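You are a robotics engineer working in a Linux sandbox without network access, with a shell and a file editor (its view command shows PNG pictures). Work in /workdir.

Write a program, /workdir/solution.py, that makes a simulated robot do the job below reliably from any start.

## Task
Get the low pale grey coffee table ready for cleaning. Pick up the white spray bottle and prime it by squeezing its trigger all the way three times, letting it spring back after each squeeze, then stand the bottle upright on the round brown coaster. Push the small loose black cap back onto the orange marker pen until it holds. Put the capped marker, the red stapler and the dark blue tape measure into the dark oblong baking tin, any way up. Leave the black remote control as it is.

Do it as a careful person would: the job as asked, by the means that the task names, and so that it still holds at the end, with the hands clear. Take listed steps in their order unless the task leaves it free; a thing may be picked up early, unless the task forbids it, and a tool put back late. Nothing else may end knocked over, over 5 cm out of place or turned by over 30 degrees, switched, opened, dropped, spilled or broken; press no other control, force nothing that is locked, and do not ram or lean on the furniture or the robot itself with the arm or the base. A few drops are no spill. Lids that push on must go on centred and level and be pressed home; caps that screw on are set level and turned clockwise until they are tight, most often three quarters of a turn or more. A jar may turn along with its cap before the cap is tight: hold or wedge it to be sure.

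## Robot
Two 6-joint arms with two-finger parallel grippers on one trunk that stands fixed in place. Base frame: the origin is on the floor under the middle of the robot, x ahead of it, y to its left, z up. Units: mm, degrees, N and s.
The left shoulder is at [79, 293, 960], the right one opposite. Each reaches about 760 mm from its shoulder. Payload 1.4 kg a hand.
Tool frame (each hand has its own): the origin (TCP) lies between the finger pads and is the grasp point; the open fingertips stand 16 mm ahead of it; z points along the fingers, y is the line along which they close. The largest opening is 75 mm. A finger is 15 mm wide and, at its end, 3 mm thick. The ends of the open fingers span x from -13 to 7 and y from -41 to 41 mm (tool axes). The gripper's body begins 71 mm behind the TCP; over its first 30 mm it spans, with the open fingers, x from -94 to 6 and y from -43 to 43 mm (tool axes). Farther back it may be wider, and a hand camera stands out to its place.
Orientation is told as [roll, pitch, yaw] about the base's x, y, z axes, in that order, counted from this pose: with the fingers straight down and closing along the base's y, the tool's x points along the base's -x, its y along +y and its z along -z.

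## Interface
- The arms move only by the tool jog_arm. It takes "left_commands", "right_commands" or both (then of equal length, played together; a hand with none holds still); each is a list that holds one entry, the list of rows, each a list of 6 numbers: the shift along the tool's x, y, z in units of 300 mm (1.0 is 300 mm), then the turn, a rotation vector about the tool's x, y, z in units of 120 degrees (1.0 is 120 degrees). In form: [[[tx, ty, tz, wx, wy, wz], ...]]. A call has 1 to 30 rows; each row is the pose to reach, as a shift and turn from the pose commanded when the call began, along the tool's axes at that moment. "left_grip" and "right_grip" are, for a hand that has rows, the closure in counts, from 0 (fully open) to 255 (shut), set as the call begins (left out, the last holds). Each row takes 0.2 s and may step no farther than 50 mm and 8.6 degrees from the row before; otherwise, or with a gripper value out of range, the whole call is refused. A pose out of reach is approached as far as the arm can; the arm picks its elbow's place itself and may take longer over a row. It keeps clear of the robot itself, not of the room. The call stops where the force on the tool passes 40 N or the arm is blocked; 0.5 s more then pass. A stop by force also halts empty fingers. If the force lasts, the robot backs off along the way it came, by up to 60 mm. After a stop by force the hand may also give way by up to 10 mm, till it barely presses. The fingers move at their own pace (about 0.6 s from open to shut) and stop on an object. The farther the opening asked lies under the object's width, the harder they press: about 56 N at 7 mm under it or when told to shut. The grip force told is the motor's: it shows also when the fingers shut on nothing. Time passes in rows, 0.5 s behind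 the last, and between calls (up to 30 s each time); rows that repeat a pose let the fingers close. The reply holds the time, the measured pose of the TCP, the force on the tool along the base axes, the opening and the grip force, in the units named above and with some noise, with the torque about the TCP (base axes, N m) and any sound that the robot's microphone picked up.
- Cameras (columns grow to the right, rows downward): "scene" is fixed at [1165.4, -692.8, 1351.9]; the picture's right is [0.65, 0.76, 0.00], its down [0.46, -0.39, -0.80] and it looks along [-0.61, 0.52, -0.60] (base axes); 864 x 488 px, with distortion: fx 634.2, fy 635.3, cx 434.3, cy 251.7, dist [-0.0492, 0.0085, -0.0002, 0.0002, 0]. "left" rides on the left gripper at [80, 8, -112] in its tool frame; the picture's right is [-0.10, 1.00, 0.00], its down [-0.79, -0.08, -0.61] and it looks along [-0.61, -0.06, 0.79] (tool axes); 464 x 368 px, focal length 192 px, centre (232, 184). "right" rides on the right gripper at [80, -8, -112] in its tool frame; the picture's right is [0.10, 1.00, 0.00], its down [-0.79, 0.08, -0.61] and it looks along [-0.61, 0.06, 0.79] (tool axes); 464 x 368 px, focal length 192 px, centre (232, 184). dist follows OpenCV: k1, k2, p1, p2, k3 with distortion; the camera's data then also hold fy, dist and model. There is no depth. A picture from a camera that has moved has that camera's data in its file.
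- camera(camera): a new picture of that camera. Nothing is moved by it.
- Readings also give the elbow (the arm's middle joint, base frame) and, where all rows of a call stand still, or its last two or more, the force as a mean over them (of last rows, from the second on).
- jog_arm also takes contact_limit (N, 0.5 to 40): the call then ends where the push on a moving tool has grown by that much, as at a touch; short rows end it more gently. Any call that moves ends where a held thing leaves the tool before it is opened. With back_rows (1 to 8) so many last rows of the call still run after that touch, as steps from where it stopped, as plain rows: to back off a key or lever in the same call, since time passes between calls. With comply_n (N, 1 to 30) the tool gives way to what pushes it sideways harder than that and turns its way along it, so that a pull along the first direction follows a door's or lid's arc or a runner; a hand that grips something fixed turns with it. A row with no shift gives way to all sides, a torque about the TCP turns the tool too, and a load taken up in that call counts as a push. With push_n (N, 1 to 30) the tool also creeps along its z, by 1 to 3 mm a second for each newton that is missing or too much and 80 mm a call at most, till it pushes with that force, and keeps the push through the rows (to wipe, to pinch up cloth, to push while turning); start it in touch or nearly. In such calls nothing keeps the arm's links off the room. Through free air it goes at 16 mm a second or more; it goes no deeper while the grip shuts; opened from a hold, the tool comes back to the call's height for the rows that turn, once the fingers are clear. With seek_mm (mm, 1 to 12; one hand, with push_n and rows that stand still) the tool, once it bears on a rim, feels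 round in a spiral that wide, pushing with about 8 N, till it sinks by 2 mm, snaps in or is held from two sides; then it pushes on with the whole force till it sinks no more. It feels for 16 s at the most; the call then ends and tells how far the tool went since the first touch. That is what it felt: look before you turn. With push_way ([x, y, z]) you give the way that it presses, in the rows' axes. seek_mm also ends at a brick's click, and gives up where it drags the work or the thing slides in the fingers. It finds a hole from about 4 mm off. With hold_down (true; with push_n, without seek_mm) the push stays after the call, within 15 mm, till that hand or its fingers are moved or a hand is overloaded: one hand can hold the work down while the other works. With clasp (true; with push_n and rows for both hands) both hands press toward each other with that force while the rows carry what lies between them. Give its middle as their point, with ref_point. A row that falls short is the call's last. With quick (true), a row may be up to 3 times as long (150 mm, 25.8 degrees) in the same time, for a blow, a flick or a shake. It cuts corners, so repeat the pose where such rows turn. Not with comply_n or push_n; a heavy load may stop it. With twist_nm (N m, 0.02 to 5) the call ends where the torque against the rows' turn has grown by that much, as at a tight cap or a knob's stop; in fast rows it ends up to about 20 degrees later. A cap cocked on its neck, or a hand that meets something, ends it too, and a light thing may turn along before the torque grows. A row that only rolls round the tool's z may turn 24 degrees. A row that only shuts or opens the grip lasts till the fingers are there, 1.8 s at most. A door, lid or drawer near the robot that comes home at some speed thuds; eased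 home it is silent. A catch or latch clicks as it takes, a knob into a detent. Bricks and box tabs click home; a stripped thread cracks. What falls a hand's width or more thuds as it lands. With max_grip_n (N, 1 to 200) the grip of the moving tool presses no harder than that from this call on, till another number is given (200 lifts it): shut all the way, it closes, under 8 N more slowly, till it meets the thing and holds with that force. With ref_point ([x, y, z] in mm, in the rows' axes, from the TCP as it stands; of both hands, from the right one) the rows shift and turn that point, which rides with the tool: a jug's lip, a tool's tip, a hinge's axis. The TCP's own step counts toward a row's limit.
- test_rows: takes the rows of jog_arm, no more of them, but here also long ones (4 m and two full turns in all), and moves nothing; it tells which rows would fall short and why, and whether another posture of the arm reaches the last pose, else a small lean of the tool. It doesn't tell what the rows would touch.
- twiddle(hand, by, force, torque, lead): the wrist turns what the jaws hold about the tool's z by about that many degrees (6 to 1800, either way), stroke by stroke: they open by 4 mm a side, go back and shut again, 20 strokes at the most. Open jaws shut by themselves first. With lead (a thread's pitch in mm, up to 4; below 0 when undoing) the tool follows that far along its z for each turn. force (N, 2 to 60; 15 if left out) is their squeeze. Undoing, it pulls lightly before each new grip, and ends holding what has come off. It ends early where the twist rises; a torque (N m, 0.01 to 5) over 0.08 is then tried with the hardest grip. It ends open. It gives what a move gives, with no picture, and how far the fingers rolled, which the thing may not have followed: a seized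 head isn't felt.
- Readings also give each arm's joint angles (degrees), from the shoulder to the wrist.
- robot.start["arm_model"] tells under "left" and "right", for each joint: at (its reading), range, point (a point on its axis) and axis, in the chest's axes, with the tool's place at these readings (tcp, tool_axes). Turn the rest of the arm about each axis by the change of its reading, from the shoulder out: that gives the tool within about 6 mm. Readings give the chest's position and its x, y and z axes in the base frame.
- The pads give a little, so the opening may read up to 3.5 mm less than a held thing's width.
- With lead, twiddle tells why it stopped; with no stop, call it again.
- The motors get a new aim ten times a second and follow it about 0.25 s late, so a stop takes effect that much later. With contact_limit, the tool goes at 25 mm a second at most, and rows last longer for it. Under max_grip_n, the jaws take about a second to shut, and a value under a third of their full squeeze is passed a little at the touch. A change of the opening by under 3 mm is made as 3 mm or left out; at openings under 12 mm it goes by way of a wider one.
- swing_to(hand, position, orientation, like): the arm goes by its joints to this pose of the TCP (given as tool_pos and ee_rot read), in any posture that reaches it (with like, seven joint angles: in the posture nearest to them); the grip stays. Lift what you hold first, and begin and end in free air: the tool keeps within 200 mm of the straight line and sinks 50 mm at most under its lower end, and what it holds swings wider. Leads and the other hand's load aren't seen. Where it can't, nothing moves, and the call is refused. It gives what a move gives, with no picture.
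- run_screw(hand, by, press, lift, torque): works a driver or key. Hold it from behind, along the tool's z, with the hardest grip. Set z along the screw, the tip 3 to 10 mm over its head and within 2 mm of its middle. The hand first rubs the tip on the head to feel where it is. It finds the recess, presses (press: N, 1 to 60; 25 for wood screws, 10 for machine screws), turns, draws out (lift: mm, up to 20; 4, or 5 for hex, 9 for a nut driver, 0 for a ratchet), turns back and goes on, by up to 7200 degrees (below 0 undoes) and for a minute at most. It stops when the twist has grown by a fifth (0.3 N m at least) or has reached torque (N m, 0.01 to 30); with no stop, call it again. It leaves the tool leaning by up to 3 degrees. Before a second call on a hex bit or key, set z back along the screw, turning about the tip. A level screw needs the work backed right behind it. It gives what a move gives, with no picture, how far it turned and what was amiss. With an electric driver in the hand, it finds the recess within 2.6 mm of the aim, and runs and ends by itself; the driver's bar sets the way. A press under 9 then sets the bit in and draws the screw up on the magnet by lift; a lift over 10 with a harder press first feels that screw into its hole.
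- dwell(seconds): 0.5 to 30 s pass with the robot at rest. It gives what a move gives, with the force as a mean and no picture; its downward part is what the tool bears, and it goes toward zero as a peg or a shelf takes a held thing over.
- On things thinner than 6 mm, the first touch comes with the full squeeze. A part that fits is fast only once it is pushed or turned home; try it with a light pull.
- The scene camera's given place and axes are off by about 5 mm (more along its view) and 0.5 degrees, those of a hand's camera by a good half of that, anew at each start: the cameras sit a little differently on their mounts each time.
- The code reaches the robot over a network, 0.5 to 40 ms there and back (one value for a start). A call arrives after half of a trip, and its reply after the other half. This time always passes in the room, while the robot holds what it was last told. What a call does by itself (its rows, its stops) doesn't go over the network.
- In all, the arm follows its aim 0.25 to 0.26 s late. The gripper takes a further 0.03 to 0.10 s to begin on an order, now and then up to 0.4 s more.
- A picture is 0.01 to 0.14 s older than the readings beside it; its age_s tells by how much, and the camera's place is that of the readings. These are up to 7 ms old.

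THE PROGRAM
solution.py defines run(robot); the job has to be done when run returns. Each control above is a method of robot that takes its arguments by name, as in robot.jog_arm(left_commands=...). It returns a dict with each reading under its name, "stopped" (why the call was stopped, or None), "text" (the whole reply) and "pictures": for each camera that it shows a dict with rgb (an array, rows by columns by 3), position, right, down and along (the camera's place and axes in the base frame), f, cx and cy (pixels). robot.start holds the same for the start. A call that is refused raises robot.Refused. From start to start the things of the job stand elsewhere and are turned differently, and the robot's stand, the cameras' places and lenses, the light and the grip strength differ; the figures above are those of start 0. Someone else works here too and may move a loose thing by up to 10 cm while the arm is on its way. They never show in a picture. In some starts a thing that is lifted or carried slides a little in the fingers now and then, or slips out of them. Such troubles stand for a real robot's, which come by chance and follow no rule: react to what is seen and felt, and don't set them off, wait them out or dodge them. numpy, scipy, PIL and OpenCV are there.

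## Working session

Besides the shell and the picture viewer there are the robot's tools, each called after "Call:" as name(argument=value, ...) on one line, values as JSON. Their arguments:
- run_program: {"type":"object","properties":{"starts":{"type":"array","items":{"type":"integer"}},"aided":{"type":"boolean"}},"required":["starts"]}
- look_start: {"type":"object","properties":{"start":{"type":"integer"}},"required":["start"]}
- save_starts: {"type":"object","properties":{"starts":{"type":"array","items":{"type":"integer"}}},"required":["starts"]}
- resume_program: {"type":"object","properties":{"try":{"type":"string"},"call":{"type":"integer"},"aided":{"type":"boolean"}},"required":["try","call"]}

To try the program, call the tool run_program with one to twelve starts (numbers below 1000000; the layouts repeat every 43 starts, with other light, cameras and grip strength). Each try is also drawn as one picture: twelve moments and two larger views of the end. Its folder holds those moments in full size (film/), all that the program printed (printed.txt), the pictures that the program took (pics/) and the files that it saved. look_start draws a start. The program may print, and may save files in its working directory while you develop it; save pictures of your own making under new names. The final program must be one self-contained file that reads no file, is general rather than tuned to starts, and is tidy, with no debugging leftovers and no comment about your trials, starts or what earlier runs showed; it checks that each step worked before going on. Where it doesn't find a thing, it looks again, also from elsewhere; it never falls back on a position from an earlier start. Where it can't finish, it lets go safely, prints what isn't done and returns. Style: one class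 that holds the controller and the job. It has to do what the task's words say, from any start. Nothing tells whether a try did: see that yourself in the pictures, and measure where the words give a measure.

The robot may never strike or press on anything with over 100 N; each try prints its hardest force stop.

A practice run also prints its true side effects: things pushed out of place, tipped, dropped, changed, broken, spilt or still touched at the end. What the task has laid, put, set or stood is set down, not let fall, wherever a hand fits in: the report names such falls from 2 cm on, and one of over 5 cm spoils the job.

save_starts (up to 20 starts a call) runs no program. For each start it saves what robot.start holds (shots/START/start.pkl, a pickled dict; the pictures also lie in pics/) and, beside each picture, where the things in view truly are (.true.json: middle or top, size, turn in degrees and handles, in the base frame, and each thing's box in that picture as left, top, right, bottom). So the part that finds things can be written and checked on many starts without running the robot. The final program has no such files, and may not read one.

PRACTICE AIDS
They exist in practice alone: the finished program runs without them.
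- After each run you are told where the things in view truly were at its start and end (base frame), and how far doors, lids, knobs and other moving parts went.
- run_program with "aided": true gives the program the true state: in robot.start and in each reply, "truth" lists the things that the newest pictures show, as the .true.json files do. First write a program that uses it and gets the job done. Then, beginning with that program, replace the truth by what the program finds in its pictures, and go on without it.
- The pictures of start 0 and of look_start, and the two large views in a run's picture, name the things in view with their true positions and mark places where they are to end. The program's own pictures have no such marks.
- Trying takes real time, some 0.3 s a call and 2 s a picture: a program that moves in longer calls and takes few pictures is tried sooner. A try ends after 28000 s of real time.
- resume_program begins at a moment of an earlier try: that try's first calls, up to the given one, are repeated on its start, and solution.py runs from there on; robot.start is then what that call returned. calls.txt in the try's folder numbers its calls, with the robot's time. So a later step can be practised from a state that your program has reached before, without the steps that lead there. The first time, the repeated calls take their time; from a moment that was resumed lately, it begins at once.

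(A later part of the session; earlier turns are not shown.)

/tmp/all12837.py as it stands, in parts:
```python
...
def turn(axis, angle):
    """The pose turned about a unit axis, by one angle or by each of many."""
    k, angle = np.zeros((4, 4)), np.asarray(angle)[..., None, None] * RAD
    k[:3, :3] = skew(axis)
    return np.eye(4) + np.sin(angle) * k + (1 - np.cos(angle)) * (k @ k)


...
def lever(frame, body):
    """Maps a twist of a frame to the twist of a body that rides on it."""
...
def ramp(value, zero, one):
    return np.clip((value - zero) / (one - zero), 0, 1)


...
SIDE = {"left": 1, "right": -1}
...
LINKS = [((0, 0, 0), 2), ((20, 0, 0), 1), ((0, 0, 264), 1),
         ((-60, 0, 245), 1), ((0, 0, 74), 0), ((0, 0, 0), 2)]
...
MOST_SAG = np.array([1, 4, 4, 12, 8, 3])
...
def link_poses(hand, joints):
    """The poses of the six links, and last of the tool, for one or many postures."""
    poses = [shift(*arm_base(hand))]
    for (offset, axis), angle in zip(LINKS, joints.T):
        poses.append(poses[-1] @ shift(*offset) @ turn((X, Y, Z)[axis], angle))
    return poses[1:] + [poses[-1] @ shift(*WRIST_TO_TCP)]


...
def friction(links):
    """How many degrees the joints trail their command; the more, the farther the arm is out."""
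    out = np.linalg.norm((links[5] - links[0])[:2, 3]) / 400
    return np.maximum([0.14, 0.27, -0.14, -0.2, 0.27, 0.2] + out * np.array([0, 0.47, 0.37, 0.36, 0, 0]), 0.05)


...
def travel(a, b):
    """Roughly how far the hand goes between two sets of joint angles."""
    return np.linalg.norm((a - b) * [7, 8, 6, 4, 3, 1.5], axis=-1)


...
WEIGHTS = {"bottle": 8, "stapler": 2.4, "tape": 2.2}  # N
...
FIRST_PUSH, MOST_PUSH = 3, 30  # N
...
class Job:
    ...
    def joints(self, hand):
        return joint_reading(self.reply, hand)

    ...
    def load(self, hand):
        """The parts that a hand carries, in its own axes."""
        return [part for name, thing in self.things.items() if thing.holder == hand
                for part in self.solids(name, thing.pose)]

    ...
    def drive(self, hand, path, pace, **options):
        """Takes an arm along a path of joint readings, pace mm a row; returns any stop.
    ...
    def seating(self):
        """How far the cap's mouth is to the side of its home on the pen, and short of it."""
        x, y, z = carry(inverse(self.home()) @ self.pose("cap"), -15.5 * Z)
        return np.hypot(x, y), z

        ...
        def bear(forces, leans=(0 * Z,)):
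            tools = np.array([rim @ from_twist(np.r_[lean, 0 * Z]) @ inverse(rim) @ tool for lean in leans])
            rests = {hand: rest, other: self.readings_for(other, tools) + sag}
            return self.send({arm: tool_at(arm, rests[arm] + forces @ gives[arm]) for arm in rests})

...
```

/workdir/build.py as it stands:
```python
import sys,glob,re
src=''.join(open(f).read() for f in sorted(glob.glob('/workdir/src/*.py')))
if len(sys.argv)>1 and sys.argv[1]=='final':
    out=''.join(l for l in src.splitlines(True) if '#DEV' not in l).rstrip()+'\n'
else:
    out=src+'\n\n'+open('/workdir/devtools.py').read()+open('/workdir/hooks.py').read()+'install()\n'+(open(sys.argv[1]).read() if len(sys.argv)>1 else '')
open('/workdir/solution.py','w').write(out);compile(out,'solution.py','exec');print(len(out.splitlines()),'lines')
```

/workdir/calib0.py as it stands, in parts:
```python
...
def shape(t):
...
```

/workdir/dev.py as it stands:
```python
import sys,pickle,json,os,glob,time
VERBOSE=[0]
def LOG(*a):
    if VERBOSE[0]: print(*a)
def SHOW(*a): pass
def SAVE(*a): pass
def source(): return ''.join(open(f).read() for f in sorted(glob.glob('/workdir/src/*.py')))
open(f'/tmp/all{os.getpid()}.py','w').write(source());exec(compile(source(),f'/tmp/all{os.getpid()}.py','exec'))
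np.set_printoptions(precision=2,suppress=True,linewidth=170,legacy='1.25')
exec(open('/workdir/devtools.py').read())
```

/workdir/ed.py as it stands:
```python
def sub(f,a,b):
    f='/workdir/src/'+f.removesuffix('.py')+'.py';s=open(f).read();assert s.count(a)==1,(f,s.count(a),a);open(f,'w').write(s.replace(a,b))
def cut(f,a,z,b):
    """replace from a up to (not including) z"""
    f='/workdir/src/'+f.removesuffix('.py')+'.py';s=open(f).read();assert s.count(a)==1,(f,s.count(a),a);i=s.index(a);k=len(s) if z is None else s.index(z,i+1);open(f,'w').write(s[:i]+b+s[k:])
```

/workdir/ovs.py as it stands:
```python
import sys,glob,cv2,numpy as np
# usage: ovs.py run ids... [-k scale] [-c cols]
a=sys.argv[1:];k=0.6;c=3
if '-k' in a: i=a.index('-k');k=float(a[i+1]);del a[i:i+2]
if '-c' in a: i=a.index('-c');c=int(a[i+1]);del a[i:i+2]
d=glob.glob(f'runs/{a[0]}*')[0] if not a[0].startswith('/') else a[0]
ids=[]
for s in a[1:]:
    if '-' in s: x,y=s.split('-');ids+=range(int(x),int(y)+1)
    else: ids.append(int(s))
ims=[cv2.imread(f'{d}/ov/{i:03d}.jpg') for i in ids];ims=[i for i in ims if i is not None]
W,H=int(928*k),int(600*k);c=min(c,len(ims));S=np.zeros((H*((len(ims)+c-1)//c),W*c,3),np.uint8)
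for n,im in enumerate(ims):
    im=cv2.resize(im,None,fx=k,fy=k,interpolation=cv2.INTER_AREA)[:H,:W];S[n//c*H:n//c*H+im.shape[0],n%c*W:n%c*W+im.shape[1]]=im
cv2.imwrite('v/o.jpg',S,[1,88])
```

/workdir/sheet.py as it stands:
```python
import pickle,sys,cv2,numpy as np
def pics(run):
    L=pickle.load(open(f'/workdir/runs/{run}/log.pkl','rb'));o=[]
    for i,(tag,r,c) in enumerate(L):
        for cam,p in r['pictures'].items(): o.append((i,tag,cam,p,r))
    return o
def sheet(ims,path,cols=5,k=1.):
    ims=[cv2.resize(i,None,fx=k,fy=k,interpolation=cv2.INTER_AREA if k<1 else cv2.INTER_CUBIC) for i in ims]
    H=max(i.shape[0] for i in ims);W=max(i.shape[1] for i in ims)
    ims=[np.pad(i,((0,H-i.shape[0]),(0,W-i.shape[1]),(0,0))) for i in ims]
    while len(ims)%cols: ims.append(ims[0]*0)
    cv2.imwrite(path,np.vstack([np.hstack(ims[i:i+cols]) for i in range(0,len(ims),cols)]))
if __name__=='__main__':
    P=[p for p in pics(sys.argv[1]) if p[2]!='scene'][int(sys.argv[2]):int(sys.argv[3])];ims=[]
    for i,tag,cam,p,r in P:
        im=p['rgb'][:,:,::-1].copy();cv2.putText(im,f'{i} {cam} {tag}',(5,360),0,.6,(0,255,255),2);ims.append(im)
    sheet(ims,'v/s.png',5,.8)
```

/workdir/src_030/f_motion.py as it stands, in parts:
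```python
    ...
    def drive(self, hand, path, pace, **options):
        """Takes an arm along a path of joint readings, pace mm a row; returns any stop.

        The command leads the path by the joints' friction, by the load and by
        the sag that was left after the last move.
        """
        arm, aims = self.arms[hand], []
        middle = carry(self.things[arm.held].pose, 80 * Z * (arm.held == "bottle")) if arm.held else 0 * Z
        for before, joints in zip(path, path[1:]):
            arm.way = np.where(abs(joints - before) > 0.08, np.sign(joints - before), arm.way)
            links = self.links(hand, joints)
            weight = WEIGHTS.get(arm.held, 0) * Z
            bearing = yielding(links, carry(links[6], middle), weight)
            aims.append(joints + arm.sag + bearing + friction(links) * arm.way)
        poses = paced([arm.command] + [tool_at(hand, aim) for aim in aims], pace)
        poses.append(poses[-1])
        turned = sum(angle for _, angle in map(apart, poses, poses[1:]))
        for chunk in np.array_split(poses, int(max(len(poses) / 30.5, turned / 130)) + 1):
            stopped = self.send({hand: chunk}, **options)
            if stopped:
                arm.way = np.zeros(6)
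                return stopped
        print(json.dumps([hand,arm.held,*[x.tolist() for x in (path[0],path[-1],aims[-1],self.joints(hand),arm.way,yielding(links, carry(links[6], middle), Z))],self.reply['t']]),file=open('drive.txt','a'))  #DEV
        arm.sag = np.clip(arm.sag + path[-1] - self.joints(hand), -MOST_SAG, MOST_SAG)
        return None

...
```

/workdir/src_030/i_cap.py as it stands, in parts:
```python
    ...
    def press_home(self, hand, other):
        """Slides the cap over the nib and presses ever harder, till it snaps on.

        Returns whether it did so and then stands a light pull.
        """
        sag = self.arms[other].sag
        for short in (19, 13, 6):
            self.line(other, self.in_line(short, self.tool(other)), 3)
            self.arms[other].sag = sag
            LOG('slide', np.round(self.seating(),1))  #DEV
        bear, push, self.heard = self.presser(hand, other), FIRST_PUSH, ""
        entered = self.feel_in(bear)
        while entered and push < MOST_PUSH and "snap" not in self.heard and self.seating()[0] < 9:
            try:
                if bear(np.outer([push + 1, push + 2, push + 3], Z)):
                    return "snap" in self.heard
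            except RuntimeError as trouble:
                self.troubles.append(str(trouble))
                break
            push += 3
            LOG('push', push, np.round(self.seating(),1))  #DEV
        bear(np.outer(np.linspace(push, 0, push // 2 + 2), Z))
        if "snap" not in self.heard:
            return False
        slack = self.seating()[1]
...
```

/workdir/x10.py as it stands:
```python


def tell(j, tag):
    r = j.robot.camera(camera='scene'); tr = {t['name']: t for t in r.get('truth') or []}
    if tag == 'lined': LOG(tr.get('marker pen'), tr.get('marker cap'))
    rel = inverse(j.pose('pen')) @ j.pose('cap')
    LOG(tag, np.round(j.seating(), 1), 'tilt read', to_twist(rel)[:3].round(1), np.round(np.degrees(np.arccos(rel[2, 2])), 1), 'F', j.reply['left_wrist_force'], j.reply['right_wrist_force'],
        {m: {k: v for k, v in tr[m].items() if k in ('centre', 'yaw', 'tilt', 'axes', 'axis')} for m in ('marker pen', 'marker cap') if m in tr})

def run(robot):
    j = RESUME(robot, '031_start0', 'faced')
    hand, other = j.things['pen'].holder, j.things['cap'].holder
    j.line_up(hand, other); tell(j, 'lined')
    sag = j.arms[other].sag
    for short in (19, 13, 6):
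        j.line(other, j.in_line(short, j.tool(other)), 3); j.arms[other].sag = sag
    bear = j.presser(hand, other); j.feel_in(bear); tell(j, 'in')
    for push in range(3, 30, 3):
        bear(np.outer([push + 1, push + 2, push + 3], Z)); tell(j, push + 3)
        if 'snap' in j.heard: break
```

Call:
resume_program(try="031_start0", call=179, aided=true)

```text
start 0: the program crashed; ended at 233 s after 11 calls; force stops 0; side effects: marker is still touched; marker/cap is still touched; picture: runs/032_start0/film.png
truly, at the start (base frame, mm): spray bottle middle [669.0, 140.0, 587.0], turned -7.0 degrees; spray bottle trigger middle [632.0, 145.0, 677.0], turned to -0.0 degrees (shut 0.0, open 20.0); coaster middle [640.0, 18.0, 455.0], turned -101.0 degrees; marker pen middle [437.0, -119.0, 459.0], turned 107.0 degrees; loaf tin middle [430.0, 41.0, 487.0], turned 0.0 degrees; stapler middle [357.0, -350.0, 468.0], turned 6.0 degrees; tape measure middle [286.0, 206.0, 485.0], turned -143.0 degrees; stapler arm middle [358.0, -350.0, 493.0], turned to -0.0 degrees (shut 0.0, open 9.0); marker cap middle [320.0, -68.0, 467.0], turned 0.0 degrees; remote control middle [695.0, -268.0, 461.0], turned 60.0 degrees; coffee table middle [505.0, 182.0, 225.0], turned 0.0 degrees
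truly, at the end (base frame, mm): spray bottle middle [644.0, 18.0, 593.0], turned -23.0 degrees; spray bottle trigger middle [610.0, 32.0, 683.0], turned to -0.0 degrees (shut 0.0, open 20.0); coaster middle [640.0, 18.0, 455.0], turned -101.0 degrees; marker pen middle [404.0, -230.0, 650.0], turned 67.0 degrees; loaf tin middle [430.0, 41.0, 487.0], turned 0.0 degrees; stapler middle [357.0, -350.0, 468.0], turned 6.0 degrees; tape measure middle [286.0, 206.0, 485.0], turned -143.0 degrees; marker cap middle [458.0, -219.0, 777.0], turned 74.0 degrees; stapler arm middle [358.0, -350.0, 493.0], turned to -0.0 degrees (shut 0.0, open 9.0); remote control middle [695.0, -268.0, 461.0], turned 60.0 degrees
truly, parts that move: spray bottle trigger turns from 0 (shut) to 20 (open) degrees: -0 at the start, -0 to 20 on the way, -0 at the end; stapler arm turns from 0 (shut) to 9 (open) degrees: -0 at the start, -0 to -0 on the way, -0 at the end
Traceback (most recent call last):
  File "solution.py", line 2379, in run
    j.line_up(hand, other); tell(j, 'lined')
    ~~~~~~~~~^^^^^^^^^^^^^
  File "solution.py", line 2054, in line_up
    self.line(other, self.in_line(short if seen else 40, self.tool(other)), 5)
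    ~~~~~~~~~^^^^^^^^^^^^^^^^^^^^^^^^^^^^^^^^^^^^^^^^^^^^^^^^^^^^^^^^^^^^^^^^^
  File "solution.py", line 1165, in line
    return self.drive(hand, [self.joints(hand)] + path, pace, **options)
           ~~~~~~~~~~^^^^^^^^^^^^^^^^^^^^^^^^^^^^^^^^^^^^^^^^^^^^^^^^^^^
  File "solution.py", line 1152, in drive
    stopped = self.send({hand: chunk}, **options)
  File "solution.py", line 1123, in send
    raise self.mishap(hand, "the arm can't follow its path", joints_for(hand, poses[-1]))
RuntimeError: the arm can't follow its path
```

```bash
cd /workdir && grep -vE " (match|seek|nib) " runs/032_start0/log.txt | cut -c1-300; grep CHECKPOINT runs/031_start0/log.txt; sed -n '176,184p' runs/031_start0/calls.txt | cut -c1-120
```

```text
 366.2 PIC 1 scene
 366.2 truth {'marker pen': ([403.0, -230.0, 649.0], 67.0, 42), 'marker cap': ([424.0, -153.0, 737.0], 96.0, 40)}
 366.2 PIC 2 right
 366.2 truth {'marker pen': ([403.0, -230.0, 649.0], 67.0, 42), 'marker cap': ([424.0, -153.0, 737.0], 96.0, 40)}
 366.2 tip (1.0, 1.0, 0.0, array([-0.1,  0.3,  0. , -0.1, -0.1,  0.1]))
 366.2 PIC 3 left
 366.2 truth {'marker pen': ([403.0, -230.0, 649.0], 67.0, 42), 'marker cap': ([424.0, -153.0, 737.0], 96.0, 40)}
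 366.2 line up True 3.2 65.2
 228.0 PIC 4 scene
 228.0 truth {'marker pen': ([403.0, -230.0, 650.0], 67.0, 42), 'marker cap': ([426.0, -174.0, 723.0], 96.0, 42)}
 228.0 PIC 5 right
 228.0 truth {'marker pen': ([403.0, -230.0, 650.0], 67.0, 42), 'marker cap': ([426.0, -174.0, 723.0], 96.0, 42)}
 228.0 tip (1.0, 1.0, 0.3, array([-1.6, -0.3,  0. ,  0.1, -0.4, -0.2]))
 228.0 PIC 6 left
 228.0 truth {'marker pen': ([403.0, -230.0, 650.0], 67.0, 42), 'marker cap': ([426.0, -174.0, 723.0], 96.0, 42)}
 228.0 line up True 8.5 36.7
 232.9 left hand would fall short: row 10, 11, 12, 13, 14, 15, 16, 17, 18, 19 (row 10: the arm is stretched; short by 6.0 mm and 1.0 degrees; no clear posture reaches the last pose from here; it does with the tool turned by [-12.0, -20.0, 19.0] degrees about the base axes)
  36.2 CHECKPOINT primebottle call 41
 144.9 CHECKPOINT standbottle call 112
 165.1 CHECKPOINT cappen call 132
 224.7 CHECKPOINT faced call 179
 366.2 CHECKPOINT faced call 358
 452.3 CHECKPOINT putmarker call 466
 479.6 CHECKPOINT putstapler call 482
 517.9 CHECKPOINT puttape call 515
 555.4 CHECKPOINT leavebottle call 547
176 219.3 s test_rows
177 224.7 s jog_arm
178 224.7 s camera
179 224.8 s camera
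180 225.1 s camera
181 225.3 s camera
182 225.5 s camera
183 225.8 s test_rows
184 228.7 s jog_arm
```

```bash
cd /workdir && python - <<'E'
import pickle,sys
sys.path.insert(0,'.')
st,_,_=pickle.load(open('runs/031_start0/ov/040.pkl','rb'));pickle.dump(st,open('runs/031_start0/faced1.state','wb'))
E
sed -i "s/'faced')/'faced1')/" x10.py && python build.py x10.py
```

```text
2386 lines
```

Call:
resume_program(try="031_start0", call=179, aided=true)

```text
start 0: the program ran to its end; ended at 248 s after 46 calls; force stops 0; side effects: marker is still touched; marker/cap is still touched; picture: runs/033_start0/film.png
truly, at the start (base frame, mm): spray bottle middle [669.0, 140.0, 587.0], turned -7.0 degrees; spray bottle trigger middle [632.0, 145.0, 677.0], turned to -0.0 degrees (shut 0.0, open 20.0); coaster middle [640.0, 18.0, 455.0], turned -101.0 degrees; marker pen middle [437.0, -119.0, 459.0], turned 107.0 degrees; loaf tin middle [430.0, 41.0, 487.0], turned 0.0 degrees; stapler middle [357.0, -350.0, 468.0], turned 6.0 degrees; tape measure middle [286.0, 206.0, 485.0], turned -143.0 degrees; stapler arm middle [358.0, -350.0, 493.0], turned to -0.0 degrees (shut 0.0, open 9.0); marker cap middle [320.0, -68.0, 467.0], turned 0.0 degrees; remote control middle [695.0, -268.0, 461.0], turned 60.0 degrees; coffee table middle [505.0, 182.0, 225.0], turned 0.0 degrees
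truly, at the end (base frame, mm): spray bottle middle [644.0, 18.0, 593.0], turned -23.0 degrees; spray bottle trigger middle [610.0, 32.0, 683.0], turned to -0.0 degrees (shut 0.0, open 20.0); coaster middle [640.0, 18.0, 455.0], turned -101.0 degrees; marker pen middle [408.0, -230.0, 654.0], turned 66.0 degrees; loaf tin middle [430.0, 41.0, 487.0], turned 0.0 degrees; stapler middle [357.0, -350.0, 468.0], turned 6.0 degrees; tape measure middle [286.0, 206.0, 485.0], turned -143.0 degrees; marker cap middle [419.0, -193.0, 698.0], turned 96.0 degrees; stapler arm middle [358.0, -350.0, 493.0], turned to -0.0 degrees (shut 0.0, open 9.0); remote control middle [695.0, -268.0, 461.0], turned 60.0 degrees
truly, parts that move: spray bottle trigger turns from 0 (shut) to 20 (open) degrees: -0 at the start, -0 to -0 on the way, -0 at the end; stapler arm turns from 0 (shut) to 9 (open) degrees: -0 at the start, -0 to -0 on the way, -0 at the end
```

```bash
cd /workdir && grep -vE " (match|seek|nib|PIC|truth|tip) " runs/033_start0/log.txt | cut -c1-330
```

```text
 224.7 line up True 1.9 59.2
 228.3 line up True 1.0 36.0
 230.5 line up True 0.1 26.4
 230.5 {'name': 'marker pen', 'centre': [403.0, -230.0, 650.0], 'size': [14.0, 14.0, 124.0], 'yaw': 67.0, 'tilt': 42, 'foot_top_z': [598.0, 701.0]} {'name': 'marker cap', 'centre': [420.0, -176.0, 712.0], 'size': [14.0, 14.0, 31.0], 'yaw': 96.0, 'tilt': 44, 'foot_top_z': [695.0, 730.0]}
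 230.5 lined [ 0.1 26.4] tilt read [-1.1  0.7 31.7] 1.3 F [-4.8, 4.3, 2.3] [0.0, 1.3, -2.6] {'marker pen': {'centre': [403.0, -230.0, 650.0], 'yaw': 67.0, 'tilt': 42}, 'marker cap': {'centre': [420.0, -176.0, 712.0], 'yaw': 96.0, 'tilt': 44}}
 237.2 seat 0 [2.3 0.6]
 237.2 in [2.3 0.6] tilt read [-0.1  1.2 32.3] 1.1 F [-0.4, 1.4, 1.4] [-0.4, 0.6, -3.1] {'marker pen': {'centre': [405.0, -230.0, 652.0], 'yaw': 67.0, 'tilt': 41}, 'marker cap': {'centre': [417.0, -191.0, 698.0], 'yaw': 97.0, 'tilt': 44}}
 238.4 6 [ 3.8 -2.2] tilt read [-0.1  1.7 32.1] 1.6 F [-1.7, 6.7, 5.8] [-2.0, -2.7, -5.2] {'marker pen': {'centre': [405.0, -230.0, 652.0], 'yaw': 67.0, 'tilt': 41}, 'marker cap': {'centre': [417.0, -192.0, 697.0], 'yaw': 97.0, 'tilt': 44}}
 239.6 9 [ 4.  -4.8] tilt read [-0.1  2.1 32.1] 2.0 F [-1.3, 7.7, 7.6] [-2.1, -4.1, -9.1] {'marker pen': {'centre': [405.0, -231.0, 652.0], 'yaw': 67.0, 'tilt': 41}, 'marker cap': {'centre': [417.0, -193.0, 697.0], 'yaw': 97.0, 'tilt': 44}}
 240.8 12 [ 4.2 -5.9] tilt read [-0.1  2.1 32.1] 2.1 F [5.1, 4.0, 7.3] [-2.3, -5.4, -11.8] {'marker pen': {'centre': [406.0, -231.0, 653.0], 'yaw': 67.0, 'tilt': 41}, 'marker cap': {'centre': [417.0, -193.0, 697.0], 'yaw': 96.0, 'tilt': 44}}
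 242.1 15 [ 5.3 -7.5] tilt read [ 0.3  2.3 32. ] 2.3 F [1.9, 6.9, 10.4] [-3.9, -5.6, -13.4] {'marker pen': {'centre': [406.0, -231.0, 653.0], 'yaw': 67.0, 'tilt': 41}, 'marker cap': {'centre': [417.0, -193.0, 697.0], 'yaw': 96.0, 'tilt': 44}}
 243.5 18 [  5.6 -10.1] tilt read [ 0.3  2.4 31.9] 2.4 F [0.1, 12.8, 13.9] [-2.3, -8.9, -15.5] {'marker pen': {'centre': [407.0, -230.0, 653.0], 'yaw': 67.0, 'tilt': 41}, 'marker cap': {'centre': [418.0, -193.0, 698.0], 'yaw': 96.0, 'tilt': 44}}
 244.7 21 [  6.5 -11.6] tilt read [ 0.3  2.8 31.9] 2.7 F [6.9, 7.7, 12.9] [-2.4, -9.4, -16.7] {'marker pen': {'centre': [407.0, -230.0, 653.0], 'yaw': 67.0, 'tilt': 41}, 'marker cap': {'centre': [418.0, -193.0, 698.0], 'yaw': 96.0, 'tilt': 44}}
 245.9 24 [  7.6 -13.6] tilt read [ 0.7  2.8 31.9] 2.9 F [3.5, 13.6, 16.8] [-3.0, -10.3, -14.3] {'marker pen': {'centre': [406.0, -230.0, 653.0], 'yaw': 67.0, 'tilt': 41}, 'marker cap': {'centre': [418.0, -193.0, 698.0], 'yaw': 96.0, 'tilt': 44}}
 247.1 27 [  9.  -15.2] tilt read [ 1.   3.  31.9] 3.1 F [4.8, 12.6, 18.4] [-4.4, -12.2, -24.7] {'marker pen': {'centre': [407.0, -230.0, 653.0], 'yaw': 66.0, 'tilt': 41}, 'marker cap': {'centre': [418.0, -193.0, 698.0], 'yaw': 96.0, 'tilt': 44}}
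 248.3 30 [  9.3 -16.8] tilt read [ 0.9  3.2 31.9] 3.3 F [8.1, 13.2, 20.2] [-5.4, -13.5, -22.8] {'marker pen': {'centre': [408.0, -230.0, 654.0], 'yaw': 66.0, 'tilt': 41}, 'marker cap': {'centre': [419.0, -193.0, 698.0], 'yaw': 96.0, 'tilt': 44}}
```

```bash
cd /workdir && python - <<'E'
s=open('x10.py').read()
s=s.replace("bear(np.outer([push + 1, push + 2, push + 3], Z)); tell(j, push + 3)",
"""leans = 3.5 * np.interp(range(10), [-1, 1, 7, 9], [0, 1, 1, 0])[:, None] * turn(Z, 45 * np.arange(10) + 40 * push)[:, :3, 0] * (push >= 9)
        bear(np.outer(np.minimum(push + 1 + np.arange(10), push + 3), Z), leans); tell(j, push + 3)""")
open('x11.py','w').write(s)
E
python build.py x11.py
```

```text
2387 lines
```

Call:
resume_program(try="031_start0", call=179, aided=true)

```text
start 0: the program ran to its end; ended at 255 s after 45 calls; force stops 0; side effects: marker is still touched; marker/cap is still touched; picture: runs/034_start0/film.png
truly, at the start (base frame, mm): spray bottle middle [669.0, 140.0, 587.0], turned -7.0 degrees; spray bottle trigger middle [632.0, 145.0, 677.0], turned to -0.0 degrees (shut 0.0, open 20.0); coaster middle [640.0, 18.0, 455.0], turned -101.0 degrees; marker pen middle [437.0, -119.0, 459.0], turned 107.0 degrees; loaf tin middle [430.0, 41.0, 487.0], turned 0.0 degrees; stapler middle [357.0, -350.0, 468.0], turned 6.0 degrees; tape measure middle [286.0, 206.0, 485.0], turned -143.0 degrees; stapler arm middle [358.0, -350.0, 493.0], turned to -0.0 degrees (shut 0.0, open 9.0); marker cap middle [320.0, -68.0, 467.0], turned 0.0 degrees; remote control middle [695.0, -268.0, 461.0], turned 60.0 degrees; coffee table middle [505.0, 182.0, 225.0], turned 0.0 degrees
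truly, at the end (base frame, mm): spray bottle middle [644.0, 18.0, 593.0], turned -23.0 degrees; spray bottle trigger middle [610.0, 32.0, 683.0], turned to -0.0 degrees (shut 0.0, open 20.0); coaster middle [640.0, 18.0, 455.0], turned -101.0 degrees; marker pen middle [405.0, -229.0, 652.0], turned 64.0 degrees; loaf tin middle [430.0, 41.0, 487.0], turned 0.0 degrees; stapler middle [357.0, -350.0, 468.0], turned 6.0 degrees; tape measure middle [286.0, 206.0, 485.0], turned -143.0 degrees; marker cap middle [419.0, -191.0, 694.0], turned 95.0 degrees; stapler arm middle [358.0, -350.0, 493.0], turned to -0.0 degrees (shut 0.0, open 9.0); remote control middle [695.0, -268.0, 461.0], turned 60.0 degrees
truly, parts that move: spray bottle trigger turns from 0 (shut) to 20 (open) degrees: -0 at the start, -0 to -0 on the way, -0 at the end; stapler arm turns from 0 (shut) to 9 (open) degrees: -0 at the start, -0 to -0 on the way, -0 at the end
```

```bash
cd /workdir && grep -vE " (match|seek|nib|PIC|truth|tip) " runs/034_start0/log.txt | sed "s/'marker //g; s/'centre': //g" | cut -c1-260 | tail -n +5
```

```text
 235.1 line up True 2.7 25.4
 238.0 line up True 1.5 23.1
 238.0 {'name': pen', [404.0, -230.0, 650.0], 'size': [14.0, 14.0, 124.0], 'yaw': 67.0, 'tilt': 42, 'foot_top_z': [598.0, 701.0]} {'name': cap', [419.0, -179.0, 712.0], 'size': [14.0, 14.0, 31.0], 'yaw': 96.0, 'tilt': 44, 'foot_top_z': [694.0, 729.0]}
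 238.0 lined [ 1.5 23.1] tilt read [-0.2  0.5 32.3] 0.5 F [-5.6, 4.3, 1.4] [-0.7, -0.1, -2.3] {pen': {[404.0, -230.0, 650.0], 'yaw': 67.0, 'tilt': 42}, cap': {[419.0, -179.0, 712.0], 'yaw': 96.0, 'tilt': 44}}
 244.6 seat 0 [ 2.7 -1.1]
 244.6 in [ 2.7 -1.1] tilt read [ 0.8  0.8 31.3] 1.1 F [-5.2, 6.6, 3.5] [-0.3, -0.4, -3.5] {pen': {[406.0, -230.0, 653.0], 'yaw': 66.0, 'tilt': 41}, cap': {[417.0, -191.0, 698.0], 'yaw': 95.0, 'tilt': 43}}
 247.2 6 [ 3.5 -4.1] tilt read [ 0.7  1.3 31.1] 1.5 F [-2.1, 6.5, 5.7] [-0.6, -2.2, -5.7] {pen': {[406.0, -231.0, 653.0], 'yaw': 67.0, 'tilt': 41}, cap': {[418.0, -192.0, 698.0], 'yaw': 95.0, 'tilt': 44}}
 249.8 9 [ 4.2 -5.5] tilt read [ 0.3  1.7 31. ] 1.7 F [3.3, 2.8, 6.0] [-0.7, -4.8, -6.1] {pen': {[406.0, -231.0, 653.0], 'yaw': 66.0, 'tilt': 41}, cap': {[418.0, -193.0, 698.0], 'yaw': 95.0, 'tilt': 44}}
 252.5 12 [ 5.2 -7.6] tilt read [ 0.4  2.  30.9] 2.0 F [8.7, -0.2, 5.8] [-1.4, -5.4, -8.6] {pen': {[407.0, -232.0, 653.0], 'yaw': 66.0, 'tilt': 41}, cap': {[419.0, -194.0, 698.0], 'yaw': 95.0, 'tilt': 43}}
 252.5 SOUND heard: snap
 255.1 15 [  2.4 -10.4] tilt read [-0.4  3.6 30.4] 3.6 F [-0.4, 11.8, 10.7] [-2.4, -8.2, -11.6] {pen': {[405.0, -229.0, 652.0], 'yaw': 64.0, 'tilt': 43}, cap': {[419.0, -191.0, 694.0], 'yaw': 95.0, 'tilt': 44}}
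```

```bash
cd /workdir && python - <<'E'
import json,numpy as np
np.set_printoptions(precision=1,suppress=True,linewidth=200)
for r,a,b in (('030_start6',55,75),('031_start24',335,365)):
    print(r)
    for l in open(f'runs/{r}/drive.txt'):
        h,held,p0,p1,aim,got,way,_,t=json.loads(l)
        if a<t<b: print(round(t,1),h,held,'to',np.array(p1),'d',np.subtract(p1,p0),'lead',np.subtract(aim,p1),'miss',np.subtract(got,p1))
E
grep -vE " (match|seek|nib) " runs/031_start24/log.txt | awk '$1>340 && $1<370' | cut -c1-120; python ovs.py 031_start24 68 69 70 -k 0.7 -c 3; cp v/o.jpg v/a.jpg; python ovs.py 030_start6 10 11 -k 0.7 -c 3; python -c "
import cv2,numpy as np
a=cv2.imread('v/a.jpg');b=cv2.imread('v/o.jpg');b=np.pad(b,((0,0),(0,a.shape[1]-b.shape[1]),(0,0)));cv2.imwrite('v/o.jpg',np.vstack([a,b]))"
```

```text
030_start6
64.1 left None to [-29.6  71.7  60.6  13.1 -56.3 -57.7] d [-59.6  51.7 -54.6 -12.2 -55.7 -57.9] lead [ 0.1  0.7 -0.2 -0.4  0.3 -0.3] miss [ 0.2 -0.3  1.  -0.4  0.8 -0. ]
66.0 left None to [-26.1  78.2  51.6  11.4 -54.5 -52.9] d [  3.3   6.8 -10.   -1.3   1.    4.8] lead [ 0.1  1.  -1.3 -0.  -0.   0.2] miss [-0.1  0.2 -1.  -0.2 -0.3 -0.2]
67.2 left None to [-26.1  78.2  51.6  11.4 -54.6 -52.9] d [ 0.1 -0.2  1.   0.2  0.2  0.2] lead [ 0.2 -1.   0.5  0.7  0.2  0.4] miss [-0.1  0.   1.4 -0.2 -0.   0.5]
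68.6 left None to [-26.1  78.2  51.6  11.4 -54.6 -52.9] d [ 0.1 -0.  -1.4  0.2  0.  -0.5] lead [ 0.3 -1.  -1.6  0.9  0.3 -0.5] miss [ 0.1 -0.7 -1.4  0.6  0.2 -0.2]
70.8 left None to [-30.3  70.4  58.4  16.  -56.8 -59.3] d [-4.3 -7.1  8.2  4.  -2.4 -6.2] lead [-0.1 -0.9  0.4  0.3 -0.3 -0.2] miss [ 0.   0.4 -0.5  0.4  0.1 -0.1]
74.7 left None to [-32.8  76.2  68.  -15.1 -68.4 -44.4] d [ -2.5   5.4  10.1 -31.5 -11.7  15. ] lead [ 0.1  0.4  0.1 -0.6  0.2  0.3] miss [-0.  -0.2  0.3 -0.7  0.1  0.1]
031_start24
339.2 right None to [-30.  20. 115.  25.   0.   0.] d [-73.5 -34.   17.   49.  -13.1 -92. ] lead [-0.2 -0.9  0.4 -0.3 -0.4 -0.1] miss [-0.2  0.   0.  -0.6 -0.1  0.1]
344.1 left marker to [-53.5  77.4  86.1   7.2   1.2 -54. ] d [-58.7  -9.   36.7 -27.1 -45.8   8.8] lead [ 0.  -1.3  0.2 -0.4  0.3 -0. ] miss [ 0.4 -2.   0.1 -0.2  0.6  0. ]
347.1 left marker to [-53.7  89.8  75.6   5.1   0.7 -54.5] d [ -0.6  14.4 -10.6  -1.9  -1.1  -0.5] lead [-0.4  2.3 -0.4 -0.2 -0.3 -0.1] miss [-0.1  1.5  0.4 -0.2  0.2  0.4]
349.3 left marker to [-53.7  80.9  85.4   6.    0.9 -54. ] d [  0.1 -10.4   9.4   1.1   0.    0.1] lead [-0.1 -0.8  0.2  0.2 -0.3  0.2] miss [-0.   0.2  0.1 -0.6 -0.2  0.3]
357.1 left marker to [-50.9  80.1  77.2  25.4   1.7 -50.9] d [ 2.8 -1.  -8.3 20.   1.   2.8] lead [-0.1  0.5 -0.4  0.8  0.5 -0.5] miss [ 0.1  0.1 -0.4  0.8  0.2 -0.3]
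359.7 left marker to [-51.2  92.1  66.7  23.7   1.3 -51.4] d [ -0.4  11.9 -10.1  -2.5  -0.6  -0.2] lead [-0.2  0.4 -0.  -0.4 -0.2 -0.1] miss [-0.   0.1 -0.1 -0.2 -0.1 -0. ]
362.3 left marker to [-51.2  99.1  59.1  24.4   1.3 -51.5] d [-0.   6.9 -7.5  0.9  0.1 -0.1] lead [-0.2  0.4  0.   0.2 -0.1 -0.1] miss [ 0.  -0.6  0.1  0.9 -0.2 -0. ]
 344.1 PIC 68 scene
 344.1 PIC 69 left
 347.1 glide left 18.4 1.7
 347.1 TROUBLE the arm met something [('<lambda>', 2281), ('stow', 2209), ('lay', 1673), ('glide', 1177)]
 349.3 PIC 70 scene
 349.3 corners [[4.2, 1.9, 4.6], [3.7, 1.8, 4.6], [3.9, 1.8, 7.2], [2.7, 1.8, 7.2]]
 357.1 PIC 71 scene
 357.1 PIC 72 left
 359.7 glide left 1.3 0.3
 362.3 lay marker left off [-0.47  0.06 -0.06 -0.77  0.23  0.31]
 366.8 glide left 2.4 0.2
 366.8 PIC 73 left
 366.8 CHECKPOINT putstapler call 302
 366.8 corners [[inf, 1.6], [2.2, 1.6], [6.5, inf], [2.1, inf]]
 366.8 ready stapler 2.18
```

View /workdir/v/o.jpg

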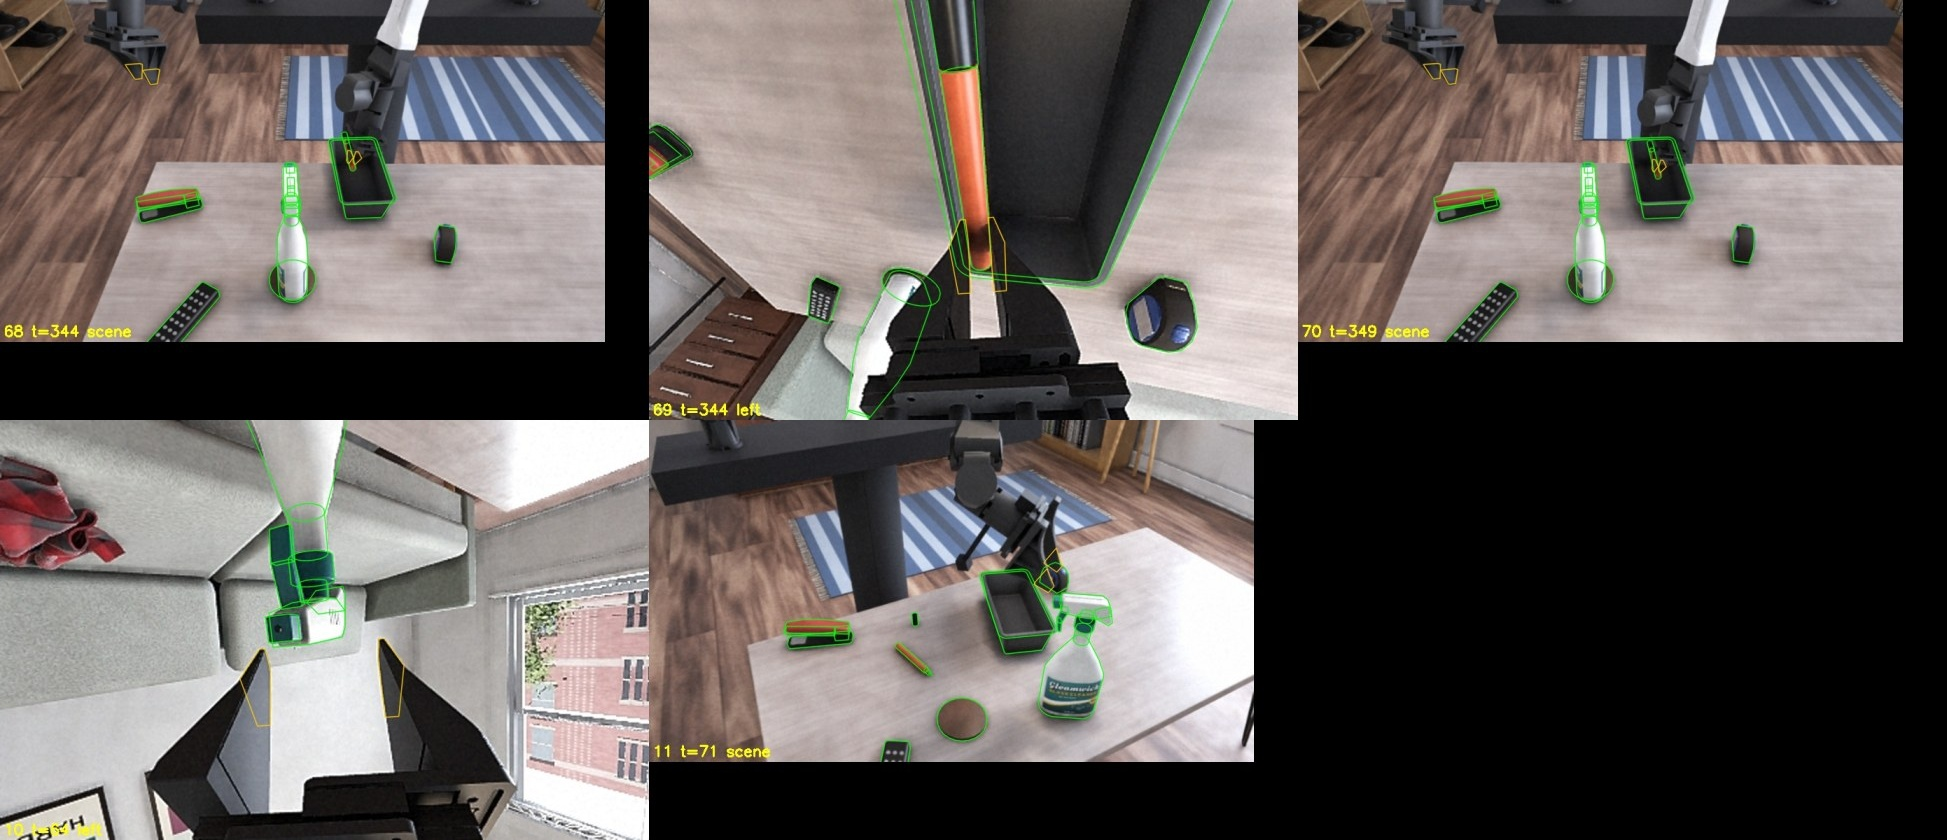

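```bash
cd /workdir && python build.py >/dev/null; cat > t_gain.py <<'E'
from off import *
import json
S=[]
for d in sorted(glob.glob('runs/03[01]_*')+glob.glob('runs/028_*')):
  for hand in SIDE:
    seq=[]
    for l in open(d+'/drive.txt'):
        h,held,p0,p1,aim,got,way,yl,t=json.loads(l)
        if h!=hand: continue
        p0,p1,aim,got,way,yl=map(np.array,(p0,p1,aim,got,way,yl));L=link_poses(h,p1)
        base=WEIGHTS.get(held,0)*yl+friction(L)*way
        J=np.array([lever(l,L[6])[3:,a] for l,(_,a) in zip(L,LINKS)]).T
        seq.append(dict(held=held,sag=aim-p1-base,need=aim-got-base,d=travel(p0,p1),J=J,t=t,dq=p1-p0,way=way))
    S.append(seq)
def ev(rule):
    E=[]
    for seq in S:
        s=np.zeros(6)
        for e in seq:
            if abs(e['sag']).max()<0.06: s=np.zeros(6)
            E.append((np.linalg.norm(e['J']@(e['need']-s)),e['d'],e['held']=='bottle',e['held'] is None))
            s=rule(s,e)
    E=np.array(E);o=''
    for nm,m in (('short',(E[:,1]<25)&(E[:,2]==0)),('mid',(E[:,1]>=25)&(E[:,1]<160)&(E[:,2]==0)),('long',(E[:,1]>=160)&(E[:,2]==0)),('bottle',E[:,2]==1)):
        o+=f' {nm}({m.sum()}) '+str(np.percentile(E[m,0],[50,90,99]).round(1))
    return o
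for g in (1,.8,.6,.45,.3,0): print(g,ev(lambda s,e:s+g*(e['need']-s)))
for g,gl in ((1,.3),(.8,.3),(.6,.3),(.6,0),(.45,.2)): print(g,gl,ev(lambda s,e:s+(g if e['d']<160 or e['held']=='bottle' else gl)*(e['need']-s)))
for c in (.3,.5,.8):
  for g in (1,.7): print('clip',c,g,ev(lambda s,e:s+g*np.clip(e['need']-s,-c*np.array([1,1,1,4,4,4]),c*np.array([1,1,1,4,4,4]))))
E
OMP_NUM_THREADS=1 timeout 300 python t_gain.py 2>&1 | cut -c1-200
```

```text
1  short(535) [1.9 3.8 8.5] mid(1302) [ 1.9  5.6 10.9] long(840) [2.7 5.3 8.5] bottle(192) [ 3.9  8.1 14.9]
0.8  short(535) [1.7 3.5 8.7] mid(1302) [1.9 5.4 9.7] long(840) [2.5 4.9 8. ] bottle(192) [ 3.5  7.9 15.3]
0.6  short(535) [1.6 3.4 8.4] mid(1302) [1.8 5.  9.1] long(840) [2.4 4.6 7.3] bottle(192) [ 3.4  8.3 16.3]
0.45  short(535) [1.6 3.6 8.1] mid(1302) [1.8 4.9 8.9] long(840) [2.3 4.5 7.1] bottle(192) [ 3.3  8.4 16.8]
0.3  short(535) [1.6 3.7 9.2] mid(1302) [1.8 4.7 9. ] long(840) [2.2 4.3 7.1] bottle(192) [ 3.4  8.4 17.3]
0  short(535) [ 2.5  5.8 11.4] mid(1302) [ 2.1  4.9 10.1] long(840) [2.3 4.7 8.5] bottle(192) [ 3.4  9.4 25.9]
1 0.3  short(535) [1.9 3.8 8.5] mid(1302) [ 1.9  4.8 10. ] long(840) [2.5 4.9 7.5] bottle(192) [ 3.9  8.1 14.9]
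0.8 0.3  short(535) [1.7 3.5 8.9] mid(1302) [1.8 4.6 9.5] long(840) [2.4 4.6 7.3] bottle(192) [ 3.5  7.9 15.3]
0.6 0.3  short(535) [1.6 3.5 8.6] mid(1302) [1.8 4.6 9. ] long(840) [2.3 4.4 7.3] bottle(192) [ 3.4  8.3 16.3]
0.6 0  short(535) [1.7 3.5 8.6] mid(1302) [1.8 4.5 9.1] long(840) [2.3 4.6 7.6] bottle(192) [ 3.4  8.3 16.3]
0.45 0.2  short(535) [1.6 3.6 8.4] mid(1302) [1.8 4.5 8.8] long(840) [2.3 4.3 7.2] bottle(192) [ 3.3  8.4 16.8]
clip 0.3 1  short(535) [1.8 3.8 8.3] mid(1302) [2.  5.5 9.5] long(840) [2.7 5.1 8.5] bottle(192) [ 3.7  8.1 14.9]
clip 0.3 0.7  short(535) [1.7 3.8 8.6] mid(1302) [1.9 5.2 9.2] long(840) [2.5 4.6 7.8] bottle(192) [ 3.7  7.9 15. ]
clip 0.5 1  short(535) [1.8 3.7 8.6] mid(1302) [1.9 5.6 9.5] long(840) [2.8 5.1 8.7] bottle(192) [ 3.8  7.8 15.4]
clip 0.5 0.7  short(535) [1.7 3.6 8.5] mid(1302) [1.9 5.2 9.5] long(840) [2.5 4.6 7.2] bottle(192) [ 3.6  7.8 16. ]
clip 0.8 1  short(535) [1.8 3.7 8.2] mid(1302) [ 2.   5.6 10.4] long(840) [2.7 5.2 8.5] bottle(192) [ 3.8  8.1 14.9]
clip 0.8 0.7  short(535) [1.6 3.4 8.6] mid(1302) [1.9 5.2 9.2] long(840) [2.5 4.7 7.9] bottle(192) [ 3.6  8.  15.7]
```

```bash
cd /workdir && python - <<'E'
from ed import *
sub('f_motion','arm.sag + path[-1] - self.joints(hand), -MOST_SAG','arm.sag + 0.65 * (path[-1] - self.joints(hand)), -MOST_SAG')
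cut('i_cap','''        while entered and push < MOST_PUSH''','''            except RuntimeError as trouble:''','''        while (entered and push < MOST_PUSH and "snap" not in self.heard
               and self.seating()[0] < 9 + push / 10):
            rocking = ramp(push, 3, 9) * np.interp(range(10), [-1, 1, 7, 9], [0, 3.5, 3.5, 0])
            leans = rocking[:, None] * turn(Z, 45 * np.arange(10) + 40 * push)[:, :3, 0]
            try:
                if bear(np.outer(push + np.minimum(range(1, 11), 3), Z), leans):
                    return "snap" in self.heard
''')
sub('i_cap','''        """Slides the cap over the nib and presses ever harder, till it snaps on.

        Returns whether it did so and then stands a light pull.''','''        """Slides the cap over the nib and presses ever harder, rocking it so that it doesn't jam.

        Returns whether it snapped on and then stands a light pull.''')
E
python build.py
```

```text
2369 lines
```

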